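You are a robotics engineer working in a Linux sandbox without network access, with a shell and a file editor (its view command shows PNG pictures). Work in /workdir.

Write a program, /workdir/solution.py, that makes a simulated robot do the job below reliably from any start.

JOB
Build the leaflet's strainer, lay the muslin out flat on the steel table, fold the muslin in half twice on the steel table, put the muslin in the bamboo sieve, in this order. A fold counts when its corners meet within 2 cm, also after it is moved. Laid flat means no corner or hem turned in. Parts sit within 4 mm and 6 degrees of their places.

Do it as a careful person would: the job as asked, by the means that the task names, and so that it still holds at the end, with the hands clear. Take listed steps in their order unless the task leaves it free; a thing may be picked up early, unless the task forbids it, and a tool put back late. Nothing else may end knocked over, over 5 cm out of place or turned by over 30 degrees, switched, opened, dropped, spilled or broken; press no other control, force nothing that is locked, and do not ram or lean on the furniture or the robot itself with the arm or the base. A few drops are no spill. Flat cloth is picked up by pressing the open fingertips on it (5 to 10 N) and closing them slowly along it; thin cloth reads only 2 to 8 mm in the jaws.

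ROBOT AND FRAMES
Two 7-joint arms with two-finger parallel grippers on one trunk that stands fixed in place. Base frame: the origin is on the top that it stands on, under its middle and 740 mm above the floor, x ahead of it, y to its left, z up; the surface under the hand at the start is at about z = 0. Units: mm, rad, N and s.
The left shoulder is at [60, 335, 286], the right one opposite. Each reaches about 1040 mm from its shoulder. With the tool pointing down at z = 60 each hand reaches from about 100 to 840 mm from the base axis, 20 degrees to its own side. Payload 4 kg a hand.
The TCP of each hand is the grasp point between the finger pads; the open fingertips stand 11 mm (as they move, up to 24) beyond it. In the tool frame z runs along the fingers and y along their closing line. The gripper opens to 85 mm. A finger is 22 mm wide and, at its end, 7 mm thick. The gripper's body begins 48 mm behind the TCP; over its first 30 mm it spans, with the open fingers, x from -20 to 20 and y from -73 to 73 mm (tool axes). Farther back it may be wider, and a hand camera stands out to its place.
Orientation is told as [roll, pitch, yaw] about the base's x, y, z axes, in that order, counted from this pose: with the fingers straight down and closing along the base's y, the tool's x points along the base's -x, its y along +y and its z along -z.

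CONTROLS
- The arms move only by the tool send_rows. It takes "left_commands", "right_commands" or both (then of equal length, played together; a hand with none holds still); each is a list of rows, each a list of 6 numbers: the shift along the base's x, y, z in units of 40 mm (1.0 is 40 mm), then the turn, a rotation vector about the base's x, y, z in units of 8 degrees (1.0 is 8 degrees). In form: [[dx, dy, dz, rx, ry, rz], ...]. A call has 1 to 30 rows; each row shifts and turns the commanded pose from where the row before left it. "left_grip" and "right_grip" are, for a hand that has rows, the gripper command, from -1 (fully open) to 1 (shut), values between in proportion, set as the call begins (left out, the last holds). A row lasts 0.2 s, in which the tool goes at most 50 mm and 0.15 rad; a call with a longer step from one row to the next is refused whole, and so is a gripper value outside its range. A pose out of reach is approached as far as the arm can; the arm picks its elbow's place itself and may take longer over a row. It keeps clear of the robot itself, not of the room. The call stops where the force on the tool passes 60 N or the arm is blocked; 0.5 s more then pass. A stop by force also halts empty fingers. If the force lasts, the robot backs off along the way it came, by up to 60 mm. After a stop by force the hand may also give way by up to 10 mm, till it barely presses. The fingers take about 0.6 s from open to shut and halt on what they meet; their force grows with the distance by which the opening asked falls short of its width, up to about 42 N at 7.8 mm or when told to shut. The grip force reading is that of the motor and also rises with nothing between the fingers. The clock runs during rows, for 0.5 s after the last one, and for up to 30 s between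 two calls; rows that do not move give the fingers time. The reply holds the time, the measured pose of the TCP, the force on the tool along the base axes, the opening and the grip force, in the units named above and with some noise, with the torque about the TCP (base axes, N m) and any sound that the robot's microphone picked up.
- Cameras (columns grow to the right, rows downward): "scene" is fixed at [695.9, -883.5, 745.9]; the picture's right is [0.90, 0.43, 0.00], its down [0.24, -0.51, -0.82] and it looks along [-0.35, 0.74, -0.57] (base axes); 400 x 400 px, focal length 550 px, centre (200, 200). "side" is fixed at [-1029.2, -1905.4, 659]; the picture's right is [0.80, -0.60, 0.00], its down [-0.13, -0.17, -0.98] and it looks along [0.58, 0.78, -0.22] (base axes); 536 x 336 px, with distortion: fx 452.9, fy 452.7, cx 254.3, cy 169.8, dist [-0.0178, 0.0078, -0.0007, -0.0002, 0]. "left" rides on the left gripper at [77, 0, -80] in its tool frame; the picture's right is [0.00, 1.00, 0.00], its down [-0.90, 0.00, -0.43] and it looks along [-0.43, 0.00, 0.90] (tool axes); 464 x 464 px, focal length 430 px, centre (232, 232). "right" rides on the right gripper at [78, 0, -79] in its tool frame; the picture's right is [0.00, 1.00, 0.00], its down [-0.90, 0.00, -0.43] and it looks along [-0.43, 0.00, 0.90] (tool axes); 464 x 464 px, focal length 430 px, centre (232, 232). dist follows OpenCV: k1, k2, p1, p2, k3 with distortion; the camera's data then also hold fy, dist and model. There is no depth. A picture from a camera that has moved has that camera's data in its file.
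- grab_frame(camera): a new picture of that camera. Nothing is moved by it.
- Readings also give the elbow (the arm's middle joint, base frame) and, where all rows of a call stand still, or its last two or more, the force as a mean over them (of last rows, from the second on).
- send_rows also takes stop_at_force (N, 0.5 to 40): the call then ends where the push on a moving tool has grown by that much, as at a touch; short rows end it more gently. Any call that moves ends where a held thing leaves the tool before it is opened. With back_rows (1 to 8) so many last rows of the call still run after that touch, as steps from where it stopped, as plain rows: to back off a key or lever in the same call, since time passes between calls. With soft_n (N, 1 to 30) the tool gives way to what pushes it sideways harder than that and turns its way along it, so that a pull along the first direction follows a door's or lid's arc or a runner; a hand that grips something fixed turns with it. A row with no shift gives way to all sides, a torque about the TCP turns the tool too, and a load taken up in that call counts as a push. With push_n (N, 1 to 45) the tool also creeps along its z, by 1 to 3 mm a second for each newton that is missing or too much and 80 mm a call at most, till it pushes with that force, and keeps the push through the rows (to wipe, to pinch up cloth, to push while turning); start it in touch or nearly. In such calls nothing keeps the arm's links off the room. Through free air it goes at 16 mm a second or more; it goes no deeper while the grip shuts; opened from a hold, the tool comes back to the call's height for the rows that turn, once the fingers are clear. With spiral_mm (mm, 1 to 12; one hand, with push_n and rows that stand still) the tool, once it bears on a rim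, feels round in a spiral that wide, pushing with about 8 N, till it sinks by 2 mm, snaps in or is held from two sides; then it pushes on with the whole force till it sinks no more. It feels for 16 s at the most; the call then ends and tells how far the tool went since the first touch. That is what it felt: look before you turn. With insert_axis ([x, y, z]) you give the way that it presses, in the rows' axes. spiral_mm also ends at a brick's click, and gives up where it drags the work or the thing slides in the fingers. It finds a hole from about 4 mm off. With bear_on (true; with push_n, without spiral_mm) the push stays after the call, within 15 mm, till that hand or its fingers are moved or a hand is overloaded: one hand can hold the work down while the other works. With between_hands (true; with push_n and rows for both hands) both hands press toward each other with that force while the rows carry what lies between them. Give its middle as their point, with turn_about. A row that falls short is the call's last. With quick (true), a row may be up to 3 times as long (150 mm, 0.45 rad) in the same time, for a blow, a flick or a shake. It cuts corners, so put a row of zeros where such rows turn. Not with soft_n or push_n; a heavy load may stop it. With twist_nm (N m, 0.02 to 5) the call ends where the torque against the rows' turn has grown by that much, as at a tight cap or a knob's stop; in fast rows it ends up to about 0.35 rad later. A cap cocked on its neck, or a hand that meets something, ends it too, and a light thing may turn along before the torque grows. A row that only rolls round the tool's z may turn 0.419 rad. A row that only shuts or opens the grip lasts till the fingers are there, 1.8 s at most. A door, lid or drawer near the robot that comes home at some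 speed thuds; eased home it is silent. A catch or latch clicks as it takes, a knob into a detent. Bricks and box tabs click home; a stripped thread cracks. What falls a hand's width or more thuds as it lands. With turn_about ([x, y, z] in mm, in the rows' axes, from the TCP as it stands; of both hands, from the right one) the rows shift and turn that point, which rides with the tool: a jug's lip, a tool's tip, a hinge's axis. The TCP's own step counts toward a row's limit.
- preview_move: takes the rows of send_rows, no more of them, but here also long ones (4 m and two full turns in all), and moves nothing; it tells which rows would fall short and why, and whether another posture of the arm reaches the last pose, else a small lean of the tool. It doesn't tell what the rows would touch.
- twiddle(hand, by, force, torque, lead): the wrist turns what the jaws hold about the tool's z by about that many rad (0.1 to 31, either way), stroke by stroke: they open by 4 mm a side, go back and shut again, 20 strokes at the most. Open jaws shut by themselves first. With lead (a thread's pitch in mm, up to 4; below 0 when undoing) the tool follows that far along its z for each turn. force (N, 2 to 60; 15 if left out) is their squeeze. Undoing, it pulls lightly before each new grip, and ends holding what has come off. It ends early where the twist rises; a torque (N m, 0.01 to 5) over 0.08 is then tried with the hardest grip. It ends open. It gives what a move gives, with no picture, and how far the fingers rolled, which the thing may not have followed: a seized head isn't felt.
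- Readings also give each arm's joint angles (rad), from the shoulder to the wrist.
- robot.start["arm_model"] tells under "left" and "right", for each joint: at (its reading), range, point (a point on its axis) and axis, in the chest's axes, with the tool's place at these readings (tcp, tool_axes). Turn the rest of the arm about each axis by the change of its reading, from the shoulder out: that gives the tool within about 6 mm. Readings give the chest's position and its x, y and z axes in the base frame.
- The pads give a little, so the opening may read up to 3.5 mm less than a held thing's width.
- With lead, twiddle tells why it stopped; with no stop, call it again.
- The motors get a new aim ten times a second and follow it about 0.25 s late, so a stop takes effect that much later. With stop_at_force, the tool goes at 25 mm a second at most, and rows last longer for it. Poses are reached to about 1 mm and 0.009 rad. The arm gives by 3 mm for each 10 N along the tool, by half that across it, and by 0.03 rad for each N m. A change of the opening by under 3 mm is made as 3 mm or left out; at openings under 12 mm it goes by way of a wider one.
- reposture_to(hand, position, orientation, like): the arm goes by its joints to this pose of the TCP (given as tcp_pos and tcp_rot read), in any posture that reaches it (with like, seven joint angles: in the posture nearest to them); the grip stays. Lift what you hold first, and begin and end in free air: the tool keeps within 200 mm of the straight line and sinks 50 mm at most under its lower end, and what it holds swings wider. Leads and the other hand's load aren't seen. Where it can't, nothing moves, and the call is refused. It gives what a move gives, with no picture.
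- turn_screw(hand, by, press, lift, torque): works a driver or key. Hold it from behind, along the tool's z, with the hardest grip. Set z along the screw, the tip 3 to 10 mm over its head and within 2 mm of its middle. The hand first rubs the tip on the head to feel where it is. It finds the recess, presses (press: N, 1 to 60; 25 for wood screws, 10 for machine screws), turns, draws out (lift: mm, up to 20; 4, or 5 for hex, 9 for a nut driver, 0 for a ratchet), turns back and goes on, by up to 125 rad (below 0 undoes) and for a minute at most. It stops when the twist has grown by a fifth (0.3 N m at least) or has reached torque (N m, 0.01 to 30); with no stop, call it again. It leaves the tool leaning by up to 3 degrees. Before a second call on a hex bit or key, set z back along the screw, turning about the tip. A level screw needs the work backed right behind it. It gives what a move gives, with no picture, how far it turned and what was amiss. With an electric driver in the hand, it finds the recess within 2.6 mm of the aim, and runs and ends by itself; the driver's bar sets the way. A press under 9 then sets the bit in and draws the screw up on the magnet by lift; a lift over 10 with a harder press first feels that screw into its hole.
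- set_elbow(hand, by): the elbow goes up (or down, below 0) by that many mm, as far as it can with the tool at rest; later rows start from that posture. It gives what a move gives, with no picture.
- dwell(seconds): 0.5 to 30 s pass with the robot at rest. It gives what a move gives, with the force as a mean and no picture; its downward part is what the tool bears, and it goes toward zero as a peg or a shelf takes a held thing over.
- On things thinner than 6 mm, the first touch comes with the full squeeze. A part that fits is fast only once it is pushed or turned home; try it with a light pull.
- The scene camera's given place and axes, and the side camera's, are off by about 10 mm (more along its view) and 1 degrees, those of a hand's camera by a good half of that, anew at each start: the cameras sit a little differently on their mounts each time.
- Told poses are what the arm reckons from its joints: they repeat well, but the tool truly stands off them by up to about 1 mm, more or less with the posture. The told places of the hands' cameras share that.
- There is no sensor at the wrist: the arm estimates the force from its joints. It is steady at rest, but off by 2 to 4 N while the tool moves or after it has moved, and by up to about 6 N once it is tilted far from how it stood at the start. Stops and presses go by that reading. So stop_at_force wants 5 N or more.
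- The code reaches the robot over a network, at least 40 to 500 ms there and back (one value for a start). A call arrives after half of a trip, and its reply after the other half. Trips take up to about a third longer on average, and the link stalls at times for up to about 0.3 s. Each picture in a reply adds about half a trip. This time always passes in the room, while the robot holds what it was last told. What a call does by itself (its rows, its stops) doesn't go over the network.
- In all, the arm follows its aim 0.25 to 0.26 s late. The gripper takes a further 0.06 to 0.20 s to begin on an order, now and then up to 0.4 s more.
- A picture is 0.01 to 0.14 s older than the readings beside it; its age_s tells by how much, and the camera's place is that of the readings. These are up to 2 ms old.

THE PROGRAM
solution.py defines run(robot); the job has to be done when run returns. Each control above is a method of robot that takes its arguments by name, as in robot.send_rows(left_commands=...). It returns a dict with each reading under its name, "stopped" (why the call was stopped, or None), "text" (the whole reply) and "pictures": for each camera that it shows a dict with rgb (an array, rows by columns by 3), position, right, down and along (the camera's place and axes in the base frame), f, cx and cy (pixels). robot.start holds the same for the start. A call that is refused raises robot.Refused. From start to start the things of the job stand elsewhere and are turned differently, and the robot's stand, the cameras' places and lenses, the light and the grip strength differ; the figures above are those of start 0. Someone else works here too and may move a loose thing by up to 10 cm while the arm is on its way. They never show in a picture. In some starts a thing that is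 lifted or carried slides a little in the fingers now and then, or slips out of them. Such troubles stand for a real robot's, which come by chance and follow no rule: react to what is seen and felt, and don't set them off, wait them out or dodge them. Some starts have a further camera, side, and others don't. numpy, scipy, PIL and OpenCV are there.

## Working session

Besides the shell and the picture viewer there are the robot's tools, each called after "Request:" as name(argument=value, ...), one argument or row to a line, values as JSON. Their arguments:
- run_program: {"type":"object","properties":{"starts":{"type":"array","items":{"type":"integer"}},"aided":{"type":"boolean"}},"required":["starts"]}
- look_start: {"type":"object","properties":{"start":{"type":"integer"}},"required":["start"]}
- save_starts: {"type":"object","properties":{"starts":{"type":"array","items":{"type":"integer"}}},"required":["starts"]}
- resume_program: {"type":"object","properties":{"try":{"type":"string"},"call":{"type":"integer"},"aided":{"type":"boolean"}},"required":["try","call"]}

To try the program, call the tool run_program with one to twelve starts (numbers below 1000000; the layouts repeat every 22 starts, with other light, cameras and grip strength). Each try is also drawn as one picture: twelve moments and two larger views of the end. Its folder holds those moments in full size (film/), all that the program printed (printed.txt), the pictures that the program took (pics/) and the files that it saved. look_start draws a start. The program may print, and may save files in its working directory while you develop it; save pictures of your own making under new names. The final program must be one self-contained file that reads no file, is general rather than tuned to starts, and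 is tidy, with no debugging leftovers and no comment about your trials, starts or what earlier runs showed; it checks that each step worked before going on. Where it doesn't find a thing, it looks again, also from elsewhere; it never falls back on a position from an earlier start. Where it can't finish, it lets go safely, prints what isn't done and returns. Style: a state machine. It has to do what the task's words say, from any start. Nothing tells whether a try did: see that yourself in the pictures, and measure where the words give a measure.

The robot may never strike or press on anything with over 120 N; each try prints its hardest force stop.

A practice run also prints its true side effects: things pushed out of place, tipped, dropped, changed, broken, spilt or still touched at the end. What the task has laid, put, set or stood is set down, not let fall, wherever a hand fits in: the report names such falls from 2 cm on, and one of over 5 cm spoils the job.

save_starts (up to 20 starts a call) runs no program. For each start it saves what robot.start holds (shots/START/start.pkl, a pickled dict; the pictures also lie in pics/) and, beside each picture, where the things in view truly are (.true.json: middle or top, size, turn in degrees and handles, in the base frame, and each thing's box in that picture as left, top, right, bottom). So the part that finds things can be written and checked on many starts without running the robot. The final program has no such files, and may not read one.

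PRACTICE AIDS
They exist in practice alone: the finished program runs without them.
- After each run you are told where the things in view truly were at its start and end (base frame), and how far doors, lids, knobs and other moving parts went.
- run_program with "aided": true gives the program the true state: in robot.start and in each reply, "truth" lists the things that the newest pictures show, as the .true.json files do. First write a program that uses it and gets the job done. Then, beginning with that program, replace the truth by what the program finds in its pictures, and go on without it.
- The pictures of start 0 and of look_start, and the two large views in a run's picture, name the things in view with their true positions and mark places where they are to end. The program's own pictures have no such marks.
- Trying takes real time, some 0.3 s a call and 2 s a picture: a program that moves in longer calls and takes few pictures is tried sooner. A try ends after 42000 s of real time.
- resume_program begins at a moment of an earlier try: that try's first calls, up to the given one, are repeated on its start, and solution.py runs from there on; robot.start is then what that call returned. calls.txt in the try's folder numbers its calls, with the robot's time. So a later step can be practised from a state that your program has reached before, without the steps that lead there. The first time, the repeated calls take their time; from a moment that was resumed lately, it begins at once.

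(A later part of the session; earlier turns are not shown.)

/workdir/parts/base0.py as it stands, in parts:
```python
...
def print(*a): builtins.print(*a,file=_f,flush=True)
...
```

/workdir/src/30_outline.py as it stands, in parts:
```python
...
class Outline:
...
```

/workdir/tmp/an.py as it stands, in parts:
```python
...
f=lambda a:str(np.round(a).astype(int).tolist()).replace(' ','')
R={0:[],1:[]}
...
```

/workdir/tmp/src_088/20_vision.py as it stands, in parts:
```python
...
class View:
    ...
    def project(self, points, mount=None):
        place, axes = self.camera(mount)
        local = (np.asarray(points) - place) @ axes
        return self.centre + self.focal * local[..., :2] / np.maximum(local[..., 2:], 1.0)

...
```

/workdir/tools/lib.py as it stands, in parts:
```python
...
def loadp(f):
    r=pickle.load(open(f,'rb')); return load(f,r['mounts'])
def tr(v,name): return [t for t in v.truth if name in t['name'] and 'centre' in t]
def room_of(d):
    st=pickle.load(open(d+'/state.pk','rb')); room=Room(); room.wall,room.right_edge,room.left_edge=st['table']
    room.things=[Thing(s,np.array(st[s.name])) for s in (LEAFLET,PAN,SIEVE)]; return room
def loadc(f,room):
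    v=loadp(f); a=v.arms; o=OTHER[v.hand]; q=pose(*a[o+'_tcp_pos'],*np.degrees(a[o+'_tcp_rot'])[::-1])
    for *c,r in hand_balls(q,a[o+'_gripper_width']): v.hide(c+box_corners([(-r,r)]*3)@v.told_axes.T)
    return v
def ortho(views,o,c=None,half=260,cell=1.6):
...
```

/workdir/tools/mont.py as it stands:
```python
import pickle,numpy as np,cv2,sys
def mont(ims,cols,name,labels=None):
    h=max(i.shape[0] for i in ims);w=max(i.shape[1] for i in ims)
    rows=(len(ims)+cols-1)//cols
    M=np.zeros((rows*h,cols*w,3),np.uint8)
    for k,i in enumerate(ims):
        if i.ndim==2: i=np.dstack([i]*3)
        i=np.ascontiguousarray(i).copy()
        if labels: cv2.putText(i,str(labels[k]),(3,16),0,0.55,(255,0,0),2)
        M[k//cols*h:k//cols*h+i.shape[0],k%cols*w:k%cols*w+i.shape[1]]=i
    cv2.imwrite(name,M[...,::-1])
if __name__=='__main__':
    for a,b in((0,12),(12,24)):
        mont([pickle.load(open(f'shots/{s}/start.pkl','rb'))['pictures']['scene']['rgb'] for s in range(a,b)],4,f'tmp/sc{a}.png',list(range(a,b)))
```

```bash
cd /workdir; python3 tools/fs.py 089; python3 tools/fe.py 089
```

```text
== 89_start165  r334 .23 LAY@118T .76 LAY@133H .96 sm.. .97
   F@163#1 g1.6,2.0 .49<6/6,2/3> tu .49<6/6,3/4>
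   F@189#2 g4.4,3.6 .25<13/13> x7,12 rise0.0 
   ST@207 g2.8 END<11/11> r2154
== 89_start166  !ot between the fingers r439 .25 LAY@162T .65 LAY@178H .87 sm.... .93
   F@218#1 !ge is not where it was .93<302/302,300/300>
   F@227#1 g1.4,2.2 .49<3/5,19/20> tu .48<3/5,19/19>
   F@252#2 g3.6,3.2 .26<36/36> x21,31 rise0.0 
   ST@272 g2.9 END<37/37> r2434
== 89_start167  !ot between the fingers r356 .22 LAY@138T .7 LAY@152H .94 sm.... .91 sm.... .92
   F@218#1 g5.9,7.3 .49<9/10,11/14> UN@233 g2.9 .56<247/247,145/145> LAY@246H .84 LAY@261H .94 sm.. .94
   F@290#1 g1.5,5.5 .48<14/15,19/19> tu .49<12/15,20/20>
   F@315#2 g2.9,2.9 .25<27/27> x10,20 rise28.8
   ST@335 g2.9 END<25/25> r3210
== 89_start168  r334 .22 LAY@118T .75 LAY@135H .66 LAY@149H .64 LAY@164Hq .93 sm.. .92 sm.... .94
   F@214#1 g1.6,3.1 .49<14/14,5/6> tu .49<14/14,5/6>
   F@239#2 g3.6,3.1 .26<43/43> x14,29 rise0.0 
   ST@259 g2.3 END<256/258> r2751
== 89_start169  r293 .25 LAY@121T .72 LAY@137H .96 sm.... .95
   F@177#1 g4.1,1.9 .48<3/3,5/6> tu .48<3/3,4/6>
   F@202#2 g4.1,2.4 .25<9/15> x5,7 rise26.3
   ST@222 g2.7 END<10/14> r2146
== 89_start170  r290 .22 LAY@116T .72 LAY@131H .97 sm.. .95
   F@161#1 g2.0,8.0 .5<6/6,9/10> tu .49<5/5,8/9>
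   F@186#2 g5.2,2.8 .25<18/21> x8,11 rise0.0 
   ST@206 g2.8 END<13/16> r2092
== 89_start171  r310 .22 LAY@119T .61 LAY@135H .93 sm... .92 sm... .92 sm... .92
   F@210#1 g2.0,1.7 .46<13/14,5/11> tu .46<14/14,4/10>
   F@235#2 g3.6,3.3 .24<16/21> x8,8 rise19.8
   ST@255 g2.3 END<194/194> r2657
== 89_start172  r317 .2 LAY@120Tq !ell short of its place .26 LAY@142T .46 LAY@159T .46 LAY@176T .82 sm.... .84 sm....... .84 LAY@264Hfq .86 r2689
== 89_start173  r298 .27 LAY@118T .84 LAY@133H .93 sm.... .95
   F@174#1 g2.1,2.1 .49<5/10,8/9> UN@191 g3.1 .65<124/124,138/139> LAY@205H .76 LAY@219H .95 sm.. .95
   F@248#1 g1.8,7.7 !s now the measured one .84<283/283,254/254> sm..... .9<296/296,285/286> SH@301 .92<293/293,294/294> r2606
== 89_start175  r321 .23 LAY@118T .77 LAY@134H .93 sm...... .94
   F@183#1 g1.6,1.6 .49<3/6,4/6> tu .48<3/7,3/5>
   F@208#2 g3.6,3.2 .24<20/25> x8,10 rise17.7
   ST@228 g2.9 END<11/16> r2327
== 89_start177  r290 .2 LAY@119T .7 LAY@134H .75 LAY@154H .93
   F@174#1 g1.6,8.4 !s now the measured one .84<250/250,302/302> sm...X. .94<300/300,305/305>
   F@228#1 g1.9,1.9 .49<3/3,12/12> tu .49<3/3,12/12>
   F@256#2 g4.0,4.0 .26<20/20> x11,20 rise0.0 
   ST@276 g2.8 END<21/22> r2549
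== 89_start196  r311 .23 LAY@123Tq .61 LAY@137Hq .94
   F@153#1 g1.6,1.6 .49<4/5,10/12> tu .48<4/6,10/11>
   F@179#2 g3.8,4.8 .25<3/14> x5,8 rise0.0 
   ST@199 g2.9 END<6/12> r1870
fold 1
089_start165 g1.6,2.0 exp [[0,-3],[5,-7]] got [[-2,-1],[-2,-6]] diff [[-2,2],[-7,1]] z [1,1][5,8]>[5,4][3,5]
089_start166 g1.4,2.2 exp [[-14,5],[-1,-10]] got [[-16,11],[-3,-1]] diff [[-2,6],[-2,9]] z [1,1][1,5]>[9,6][5,2]
089_start167 g5.9,7.3 exp [[-7,11],[-2,-3]] got [[-11,-3],[-9,0]] diff [[-4,-14],[-7,3]] z [1,4][1,1]>[5,14][13,9]
089_start167 g1.5,5.5 exp [[-12,-7],[17,1]] got [[-17,-9],[-13,4]] diff [[-5,-2],[-30,3]] z [2,2][1,7]>[2,8][5,1]
089_start168 g1.6,3.1 exp [[7,3],[5,0]] got [[14,0],[5,0]] diff [[7,-3],[0,0]] z [1,2][13,1]>[3,4][1,1]
089_start169 g4.1,1.9 exp [[2,-2],[-2,-5]] got [[3,-4],[-1,-3]] diff [[1,-2],[1,2]] z [1,1][5,2]>[7,5][4,5]
089_start170 g2.0,8.0 exp [[-6,-2],[-2,-2]] got [[-9,-2],[-6,0]] diff [[-3,0],[-4,2]] z [1,2][1,1]>[9,8][14,8]
089_start171 g2.0,1.7 exp [[-6,-2],[15,-4]] got [[-5,0],[11,7]] diff [[1,2],[-4,11]] z [6,1][1,6]>[21,1][11,5]
089_start173 g2.1,2.1 exp [[-4,8],[-3,-4]] got [[-4,7],[-4,-3]] diff [[0,-1],[-1,1]] z [4,6][1,5]>[17,14][13,5]
089_start175 g1.6,1.6 exp [[-4,13],[-4,0]] got [[-2,4],[-3,0]] diff [[2,-9],[1,0]] z [1,1][1,10]>[17,6][13,1]
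089_start177 g1.9,1.9 exp [[10,-2],[5,0]] got [[12,1],[3,1]] diff [[2,3],[-2,1]] z [1,1][9,1]>[3,9][5,8]
089_start196 g1.6,1.6 exp [[-7,-2],[-1,-3]] got [[-10,3],[-2,-3]] diff [[-3,5],[-1,0]] z [4,3][1,7]>[6,9][11,5]
median exp [[-5,-2],[-1,-3]] diff [[-1,0],[-2,2]]
fold 2
089_start165 g4.4,3.6 exp [[6,-5],[12,-1]] got [[-4,0],[5,0]] diff [[-10,5],[-7,1]] z [3,6][5,4]>[12,9][4,5]
089_start166 g3.6,3.2 exp [[-12,-19],[1,-3]] got [[-9,-20],[21,-21]] diff [[3,-1],[20,-18]] z [6,9][2,6]>[11,5][3,1]
089_start167 g2.9,2.9 exp [[-6,12],[5,-17]] got [[2,-2],[13,-24]] diff [[8,-14],[8,-7]] z [2,5][9,1]>[5,12][1,9]
089_start168 g3.6,3.1 exp [[-2,4],[-1,-15]] got [[21,-18],[13,-28]] diff [[23,-22],[14,-13]] z [1,2][1,4]>[1,2][5,4]
089_start169 g4.1,2.4 exp [[3,-4],[3,-6]] got [[2,-1],[4,-7]] diff [[-1,3],[1,-1]] z [4,8][5,5]>[7,13][2,1]
089_start170 g5.2,2.8 exp [[-3,4],[-2,-9]] got [[-9,12],[-10,3]] diff [[-6,8],[-8,12]] z [9,13][8,8]>[15,13][1,1]
089_start171 g3.6,3.3 exp [[1,8],[-6,0]] got [[6,5],[-7,2]] diff [[5,-3],[-1,2]] z [11,20][5,1]>[14,23][4,5]
089_start175 g3.6,3.2 exp [[-8,1],[-4,5]] got [[-19,4],[-8,4]] diff [[-11,3],[-4,-1]] z [13,17][1,7]>[16,22][6,1]
089_start177 g4.0,4.0 exp [[2,-11],[2,4]] got [[-5,-8],[-11,12]] diff [[-7,3],[-13,8]] z [4,6][9,8]>[13,10][1,2]
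089_start196 g3.8,4.8 exp [[-1,11],[-6,-1]] got [[1,1],[-2,-2]] diff [[2,-10],[4,-1]] z [6,10][10,5]>[15,12][1,2]
median exp [[-2,2],[0,-2]] diff [[1,1],[0,-1]]
```

```bash
cd /workdir; for s in 169 170 171 175 177 196; do echo $s; grep -h "snap [bco]\|RISE" runs/089_start$s/log.txt | cut -c1-170; done; grep -h EXCESS runs/089_start{173,167}/log.txt; cat > tmp/rs.py <<'E'
exec(open('/workdir/tools/lib.py').read())
ims=[];lab=[]
for d in sorted(glob.glob('/workdir/runs/'+sys.argv[1]+'*')):
    for l in open(d+'/log.txt'):
        if 'RISE' in l:
            n=int(l[1:].split()[0]); v=loadp(d+f'/p{n:03d}.pkl'); im=v.rgb.astype(np.uint8).copy()
            C=np.array(tr(v,'muslin')[0]['own_corners'])
            for p in v.project(C): cv2.circle(im,tuple(int(x) for x in p),2,(255,0,0),1)
            ims.append(im[90:380,50:430]); lab.append(d[-3:]+str(C[:,2])+l.split('RISE')[1][:6])
mont(ims,4,'/workdir/tmp/v.png',lab)
E
python3 tmp/rs.py 089
```

```text
169
[222 t503 r1741] RISE 26.32 False
[243 t550 r1874] snap b [[361, 428, -21], [359, 429, -20], [362, 436, -12], [368, 434, -4]] (17.0, 0.26, [2, 10, 11, 12, 19, 19])
[247 t555 r1893] snap c [[362, 434, -1], [360, 437, 0], [362, 439, 0], [368, 435, 1]] (17.0, 0.26, [3, 4, 5, 6, 7, 8])
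[251 t566 r2046] snap o [[398, -427, 360], [395, -428, 363], [396, -425, 365], [404, -423, 361]] (365.0, 0.08, [4, 4, 6, 7, 9, 10])
170
[206 t478 r1713] RISE 0.0 True
[226 t522 r1823] snap b [[365, 477, -23], [356, 483, 0], [359, 484, 1], [373, 474, -18]] (25.0, 0.26, [3, 10, 25, 26, 26, 26])
[230 t527 r1844] snap c [[366, 483, 0], [359, 484, 1], [360, 483, 1], [373, 478, -1]] (26.0, 0.26, [1, 6, 7, 9, 14, 15])
[234 t538 r1998] snap o [[403, -373, 361], [398, -379, 362], [401, -378, 361], [410, -370, 358]] (362.0, 0.08, [3, 5, 8, 8, 12, 16])
171
[255 t651 r2301] RISE 19.86 False
[275 t699 r2432] snap b [[365, 484, -10], [356, 472, 0], [358, 481, 9], [361, 481, 19]] (21.0, 0.26, [10, 13, 18, 20, 22, 29])
[279 t705 r2463] snap c [[363, 481, 0], [353, 468, 0], [361, 482, 1], [365, 458, 14]] (25.0, 0.26, [2, 16, 16, 21, 27, 28])
[283 t716 r2577] snap o [[403, -378, 360], [403, -390, 349], [404, -379, 359], [415, -401, 97]] (360.0, 0.1, [2, 15, 16, 253, 263, 264])
175
[228 t587 r1961] RISE 17.78 False
[247 t630 r2072] snap b [[367, 484, -10], [354, 481, 5], [362, 485, 7], [369, 474, -21]] (19.0, 0.26, [9, 15, 18, 20, 31, 31])
[251 t636 r2095] snap c [[366, 485, 0], [359, 485, 1], [363, 484, 1], [370, 471, 0]] (19.0, 0.26, [3, 4, 7, 15, 15, 18])
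[255 t648 r2232] snap o [[405, -376, 363], [402, -379, 363], [406, -379, 362], [414, -378, 352]] (363.0, 0.09, [3, 4, 4, 13, 14, 16])
177
[276 t605 r2224] RISE 0.0 True
[296 t646 r2307] snap b [[371, 528, -15], [369, 526, -12], [354, 533, -1], [371, 524, 5]] (17.0, 0.26, [4, 17, 20, 20, 20, 23])
[300 t652 r2325] snap c [[372, 531, 0], [370, 531, 0], [354, 533, 0], [372, 525, 1]] (16.0, 0.26, [2, 6, 6, 16, 18, 20])
[304 t663 r2459] snap o [[360, -326, 362], [360, -327, 362], [347, -337, 364], [365, -329, 355]] (364.0, 0.08, [1, 9, 9, 17, 17, 22])
196
[199 t462 r1443] RISE 0.0 True
[219 t506 r1569] snap b [[363, 429, -14], [364, 431, 5], [363, 433, 8], [365, 423, -18]] (17.0, 0.26, [4, 7, 19, 22, 24, 28])
[223 t511 r1606] snap c [[364, 433, 0], [360, 433, 1], [362, 434, 1], [365, 420, -1]] (15.0, 0.26, [2, 2, 4, 13, 14, 14])
[227 t522 r1748] snap o [[350, -425, 359], [350, -428, 358], [351, -426, 359], [357, -430, 349]] (359.0, 0.08, [1, 2, 3, 12, 12, 13])
[191 t462 r1323] EXCESS [-1.5 -2.2 11.1  2.3]
[233 t574 r1658] EXCESS [ 1.1  0.6 13.2 -3.8]
[305 t764 r2654] EXCESS [-5.   2.7  6.6 -1.6]
[315 t788 r2722] EXCESS [ 1.7  1.3 -2.7  2.1]
[332 t837 r2931] EXCESS [ 9.6 10.1  1.9  3.8]
```

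View /workdir/tmp/v.png

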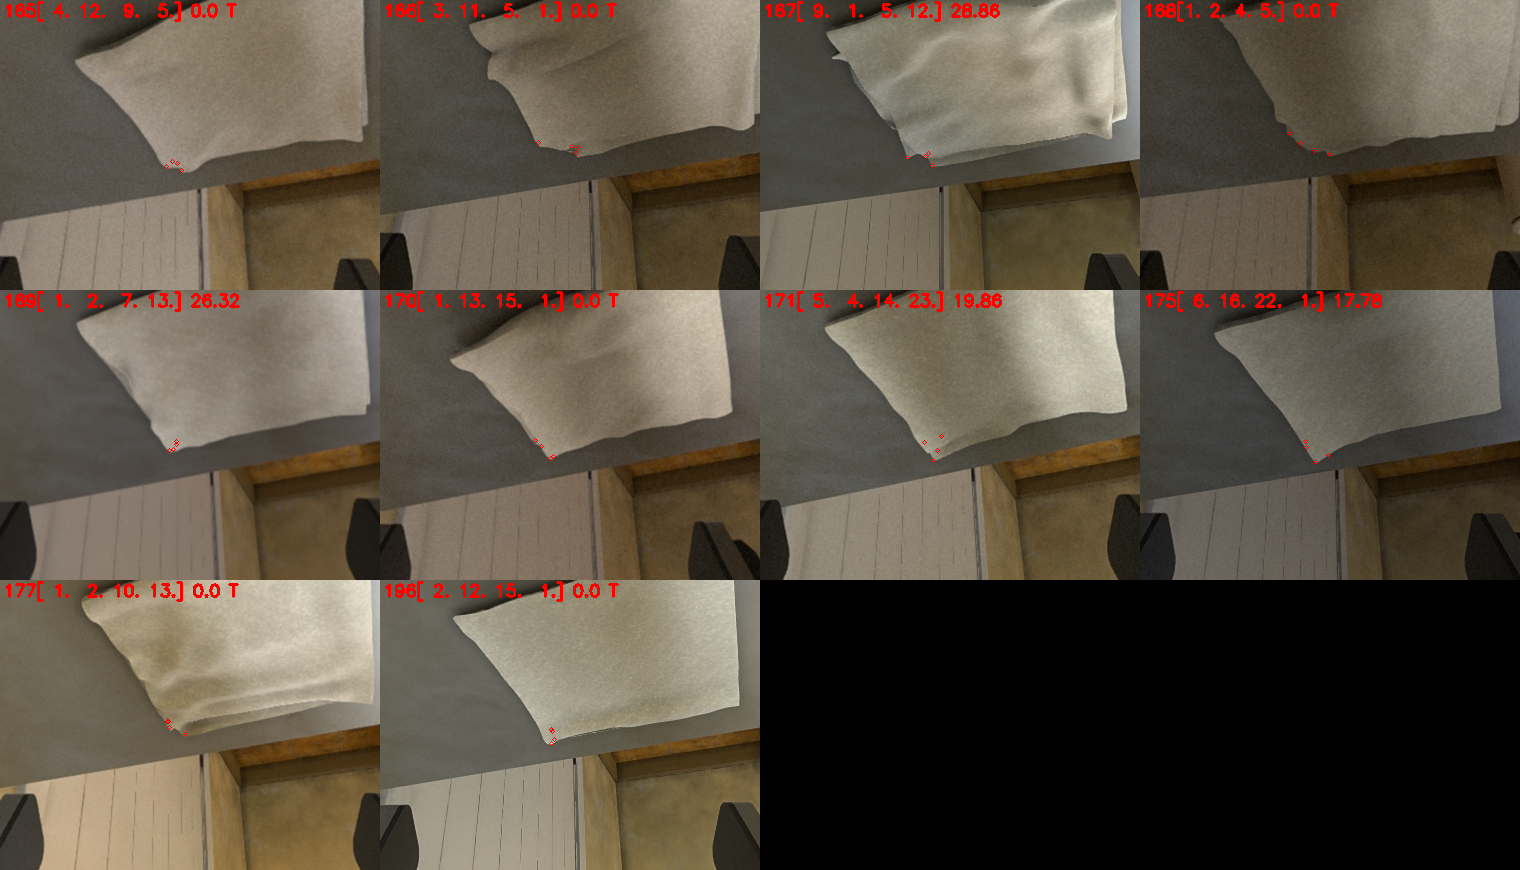

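```bash
cd /workdir; python3 tools/ds.py 089; cat > tmp/an2.py <<'E'
__name__='x'
exec(open('/workdir/tmp/an.py').read())
ims=[];lab=[]
for w in ('o0','o1'):
  for e in [e for e in R[1] if e['key'][0][-3:] in sys.argv[1]]:
    room=room_of(e['d']); VS=[loadc(x,room) for x in e[w][1]]; o=Outline(e[w][0],[])
    im=ortho(VS,o,half=170,cell=0.7)
    ims.append(im[90:-90]); C=e['C1']; lab.append(e['key'][0][-3:]+f(e['got'])+f(e['off']))
mont(ims,len(ims)//2,'/workdir/tmp/v.png',lab)
E
python3 tmp/an2.py 166,167,168; grep -h -A8 "FOLD 1" runs/089_start{166,168,165}/log.txt | grep -v "hems\|STATE" | cut -c1-270
```

```text
62
[252 t656 r1789] FOLD 1 0.13 ([([181.8,  -9. ,  -0. ]), ([361.8, -21. ,   0. ])], [([184.3,  -7.9, -28.3]), ([349.8, -18.4,  35.7])], (([[435.5, 203.8],       [283.4, 198.9]]), ([400., 323.]), 270))
[257 t669 r1801] off [([1.4, 0.5]), ([-3.3, -0.1])]
[258 t672 r1814] off [([0.2, 0.4]), ([1.9, 1.1])]
[259 t678 r1897] pinched [3.6, 3.2] [([ 0.9, -0.3]), ([2.7, 1.7])]
[269 t706 r2095] LOOK 2 0.26 [151.  162.6 179.9 156.8] [10.2  8.9 26.  10.4] [401.9 314.9] [([[471, 397, 3], [462, 377, 11], [493, 368, 5], [472, 389, 1]], 24.0, 0.27, [8, 19, 23, 30, 33, 36])]
[269 t706 r2095] EXCESS [ 1.3  9.8 20.8  6.8]
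--
[239 t630 r2204] FOLD 1 0.13 ([([181.8,  -9. ,   0. ]), ([361.8, -21. ,   0. ])], [([184.3,  -7.9, -28.3]), ([349.8, -18.4,  35.7])], (([[436.9, 203.2],       [281.3, 198.2]]), ([400., 323.]), 270))
[244 t643 r2218] off [([1.1, 0.4]), ([-2.9,  0.1])]
[245 t645 r2234] off [([-0.2, -0.1]), ([2.4, 1.6])]
[246 t651 r2300] pinched [3.6, 3.1] [([ 0.9, -0.4]), ([2.6, 1.7])]
[256 t679 r2488] LOOK 2 0.26 [155.  169.2 169.5 155.3] [ 9.5 10.5 21.  10.6] [399.5 315.2] [([[479, 385, 1], [482, 367, 2], [469, 395, 4], [458, 403, 5]], 14.0, 0.27, [14, 14, 18, 28, 31, 43])]
[256 t679 r2488] EXCESS [ 1.2 14.5 14.2  4.4]
--
[189 t498 r1406] FOLD 1 0.21 ([([182.5, -21. ,   0. ]), ([182.5,  21. ,  -0. ])], [([184.3, -19.9, -22.3]), ([169.8,  18.4, -35.7])], (([[437.7, 202.2],       [282.8, 195.4]]), ([370., 326.]), 270))
[193 t507 r1414] off [([2.8, 0.2]), ([-2.7, -0.6])]
[194 t510 r1433] off [([-0.1, -0.1]), ([3.1, 1.5])]
[195 t516 r1509] pinched [4.4, 3.6] [([0.1, 0.3]), ([4.6, 2.1])]
[204 t536 r1744] LOOK 2 0.25 [156.3 158.8 161.2 158. ] [10.2  8.4 13.   8.1] [371.7 311.7] [([[447, 388, 4], [443, 388, 12], [454, 381, 9], [449, 381, 5]], 20.0, 0.26, [6, 7, 9, 11, 12, 13])]
[204 t536 r1744] EXCESS [0.5 5.2 7.  4.8]
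```

View /workdir/tmp/v.png

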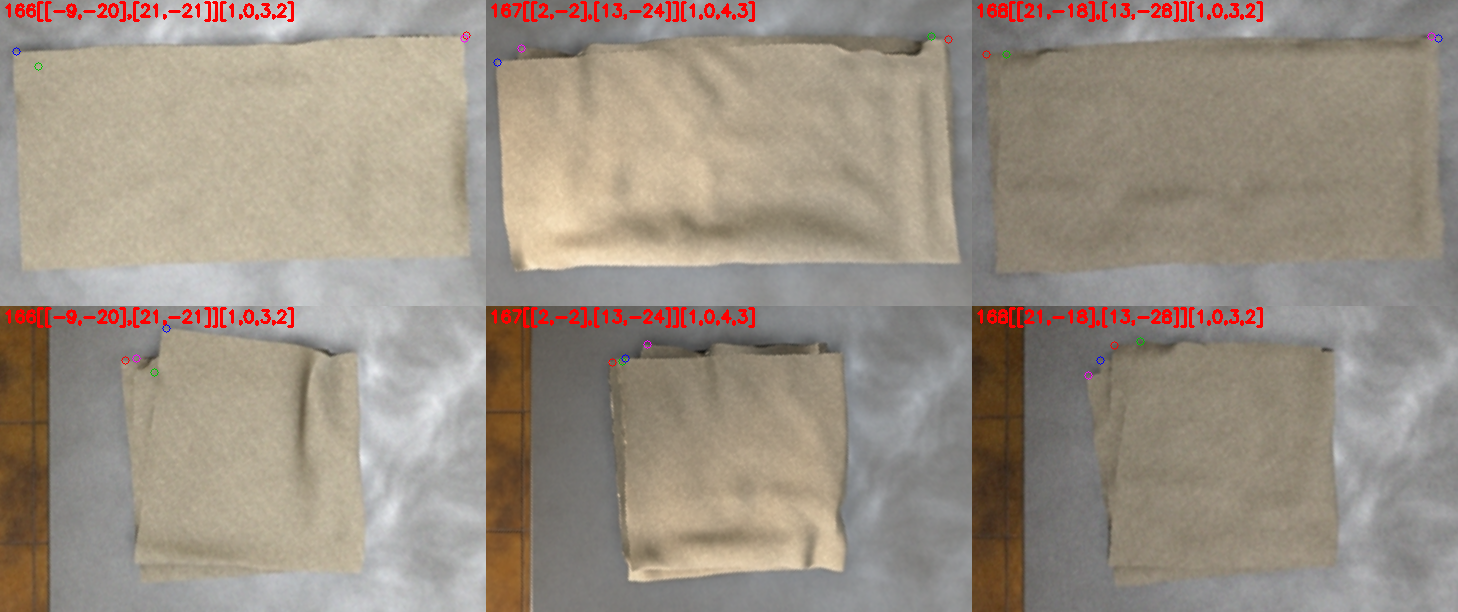

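```bash
cd /workdir; cat > tools/pa.py <<'E'
# pinch asymmetry: corner displacement towards the crease at snap p
import sys,glob,re,json,numpy as np
f=lambda a:str(np.round(a).astype(int).tolist()).replace(' ','')
for K in (0,1):
  for d in sorted(sum((glob.glob(f'/workdir/runs/{a}*') for a in sys.argv[1:]),[])):
    on=None; C0=None; tq=''; var=''
    for l in open(d+'/log.txt'):
        b=l.split('] ',1)[-1]; m=re.search(r'\[\[[-\d, \[\]]*?\]\]',b); C=m and np.array(json.loads(m[0]),float)
        if b.startswith('VAR'): var=re.sub("[{}':, \n]",'',b[4:])
        if b.startswith('snap p') and C is not None: P=C
        if b.startswith('torque'): tq+=' '+re.sub(r'[\s()]','',b[7:])
        if b.startswith('LOOK') and C is not None:
            if on is not None and on[0]==K and P is not None:
                k,E=on; u=(E[0]-E[1])/np.linalg.norm(E[0]-E[1]); v=np.array([-u[1],u[0]])
                L=(C0[:,:2]-E.mean(0))@np.array([u,v]).T; top=L[:,1]>0
                T=np.flatnonzero(top); T=T[np.argsort(L[T,0])] if k==0 else T[np.argsort(C0[T,2])]
                B=[min((j for j in range(4) if not top[j] and (j-t)%2),key=lambda j:abs(L[j,0]-L[t,0])) for t in T]
                mv=(P-C0)[:,:2]@v; ex=abs(L[T,1])-abs(L[B,1])
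                print(K+1,d[-3:],var,g,'top in',f(-mv[T]),'bottom in',f(mv[B]),'pinch dv',f(mv[T]+mv[B]),'P' if prop else 'later dv '+f((C[T]-C[B])[:,1]-ex-mv[T]-mv[B]),tq)
            on=None; C0=C
        elif b.startswith('FOLD') and 'None' not in b: P=None; tq=''; prop=0; on=int(b[5]),np.array([float(x) for x in re.findall(r'-?\d+\.?\d*',b[b.rindex('([['):])[:4]]).reshape(2,2)
        elif b.startswith('pinched'): g=b[9:b.index(']')].replace(' ','')
        elif b.startswith(('SETBACK','PROPPED')): prop=1
E
python3 tools/pa.py 073 078 079
```

```text
1 131 side1 1.9,1.9 top in [13,12] bottom in [12,9] pinch dv [-2,-3] later dv [-1,3] 
1 134 side1 2.2,1.9 top in [14,15] bottom in [15,12] pinch dv [1,-3] later dv [-9,-7] 
1 136 side1 2.0,2.0 top in [12,13] bottom in [11,12] pinch dv [-1,-2] later dv [3,-2] 
1 137 side-1 1.6,1.6 top in [14,15] bottom in [13,8] pinch dv [-1,-6] later dv [17,-9] 
1 138 side1 2.1,8.7 top in [11,17] bottom in [14,15] pinch dv [3,-2] later dv [-45,-35] 
1 139 side1 2.4,1.9 top in [15,19] bottom in [9,21] pinch dv [-6,2] later dv [-25,6] 
1 140 side1 1.6,1.6 top in [15,14] bottom in [15,7] pinch dv [-1,-7] later dv [-8,-3] 
1 142 layquick 2.0,3.9 top in [4,15] bottom in [14,16] pinch dv [10,1] later dv [5,3] 
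1 144 layedge 1.9,3.7 top in [13,18] bottom in [16,8] pinch dv [3,-10] later dv [-31,-5] 
1 146 layquick 1.4,2.2 top in [21,10] bottom in [19,18] pinch dv [-2,8] later dv [-1,-3] 
1 147 layquick 1.9,1.6 top in [13,17] bottom in [11,12] pinch dv [-2,-5] later dv [-9,-1] 
1 148 layedge 1.9,3.5 top in [13,11] bottom in [18,10] pinch dv [5,-1] later dv [-6,3] 
1 149 layquick 2.0,5.5 top in [11,11] bottom in [13,23] pinch dv [2,12] later dv [4,-9] 
1 150 layedge 1.5,2.0 top in [11,17] bottom in [18,17] pinch dv [7,0] later dv [-11,2] 
1 151 layedge 1.9,1.9 top in [5,24] bottom in [19,17] pinch dv [14,-7] later dv [-9,14] 
1 153 layedge 6.4,2.0 top in [15,14] bottom in [12,18] pinch dv [-3,4] later dv [-3,2] 
2 131 side1 2.3,4.9 top in [2,19] bottom in [7,16] pinch dv [4,-3] later dv [51,30] 
2 134 side1 8.9,3.7 top in [13,14] bottom in [14,12] pinch dv [1,-2] later dv [12,-59] 
2 136 side1 8.8,3.2 top in [13,13] bottom in [12,14] pinch dv [-1,1] later dv [8,-1] 
2 137 side-1 7.6,3.6 top in [13,14] bottom in [19,20] pinch dv [6,6] later dv [97,12] 
2 138 side1 2.1,7.6 top in [11,7] bottom in [15,18] pinch dv [4,11] later dv [-43,-18] 
2 139 side1 2.9,2.9 top in [10,22] bottom in [4,19] pinch dv [-6,-3] later dv [-61,-7] 
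2 140 side1 2.4,1.9 top in [19,19] bottom in [15,16] pinch dv [-4,-3] later dv [12,-21] 
2 137  3.6,3.1 top in [25,25] bottom in [23,22] pinch dv [-2,-3] later dv [9,1] 
2 142 layquick 4.5,8.1 top in [22,22] bottom in [23,23] pinch dv [1,1] later dv [1,-11] 
2 144 layedge 8.7,4.3 top in [20,20] bottom in [19,20] pinch dv [-1,0] later dv [-2,-1] 
2 146 layquick 8.3,3.6 top in [24,23] bottom in [18,18] pinch dv [-6,-5] later dv [-3,0] 
2 147 layquick 3.5,3.2 top in [23,26] bottom in [21,21] pinch dv [-2,-5] later dv [-3,9] 
2 148 layedge 3.2,5.1 top in [22,20] bottom in [18,18] pinch dv [-4,-2] later dv [3,8] 
2 149 layquick 8.7,3.5 top in [21,20] bottom in [17,18] pinch dv [-4,-2] later dv [-4,-3] 
2 150 layedge 4.0,3.5 top in [26,25] bottom in [23,23] pinch dv [-3,-2] later dv [13,9] 
2 151 layedge 3.7,3.7 top in [23,22] bottom in [20,20] pinch dv [-3,-2] later dv [1,-2] 
2 153 layedge 6.0,3.2 top in [23,23] bottom in [22,22] pinch dv [-1,-1] later dv [0,-6] 
```

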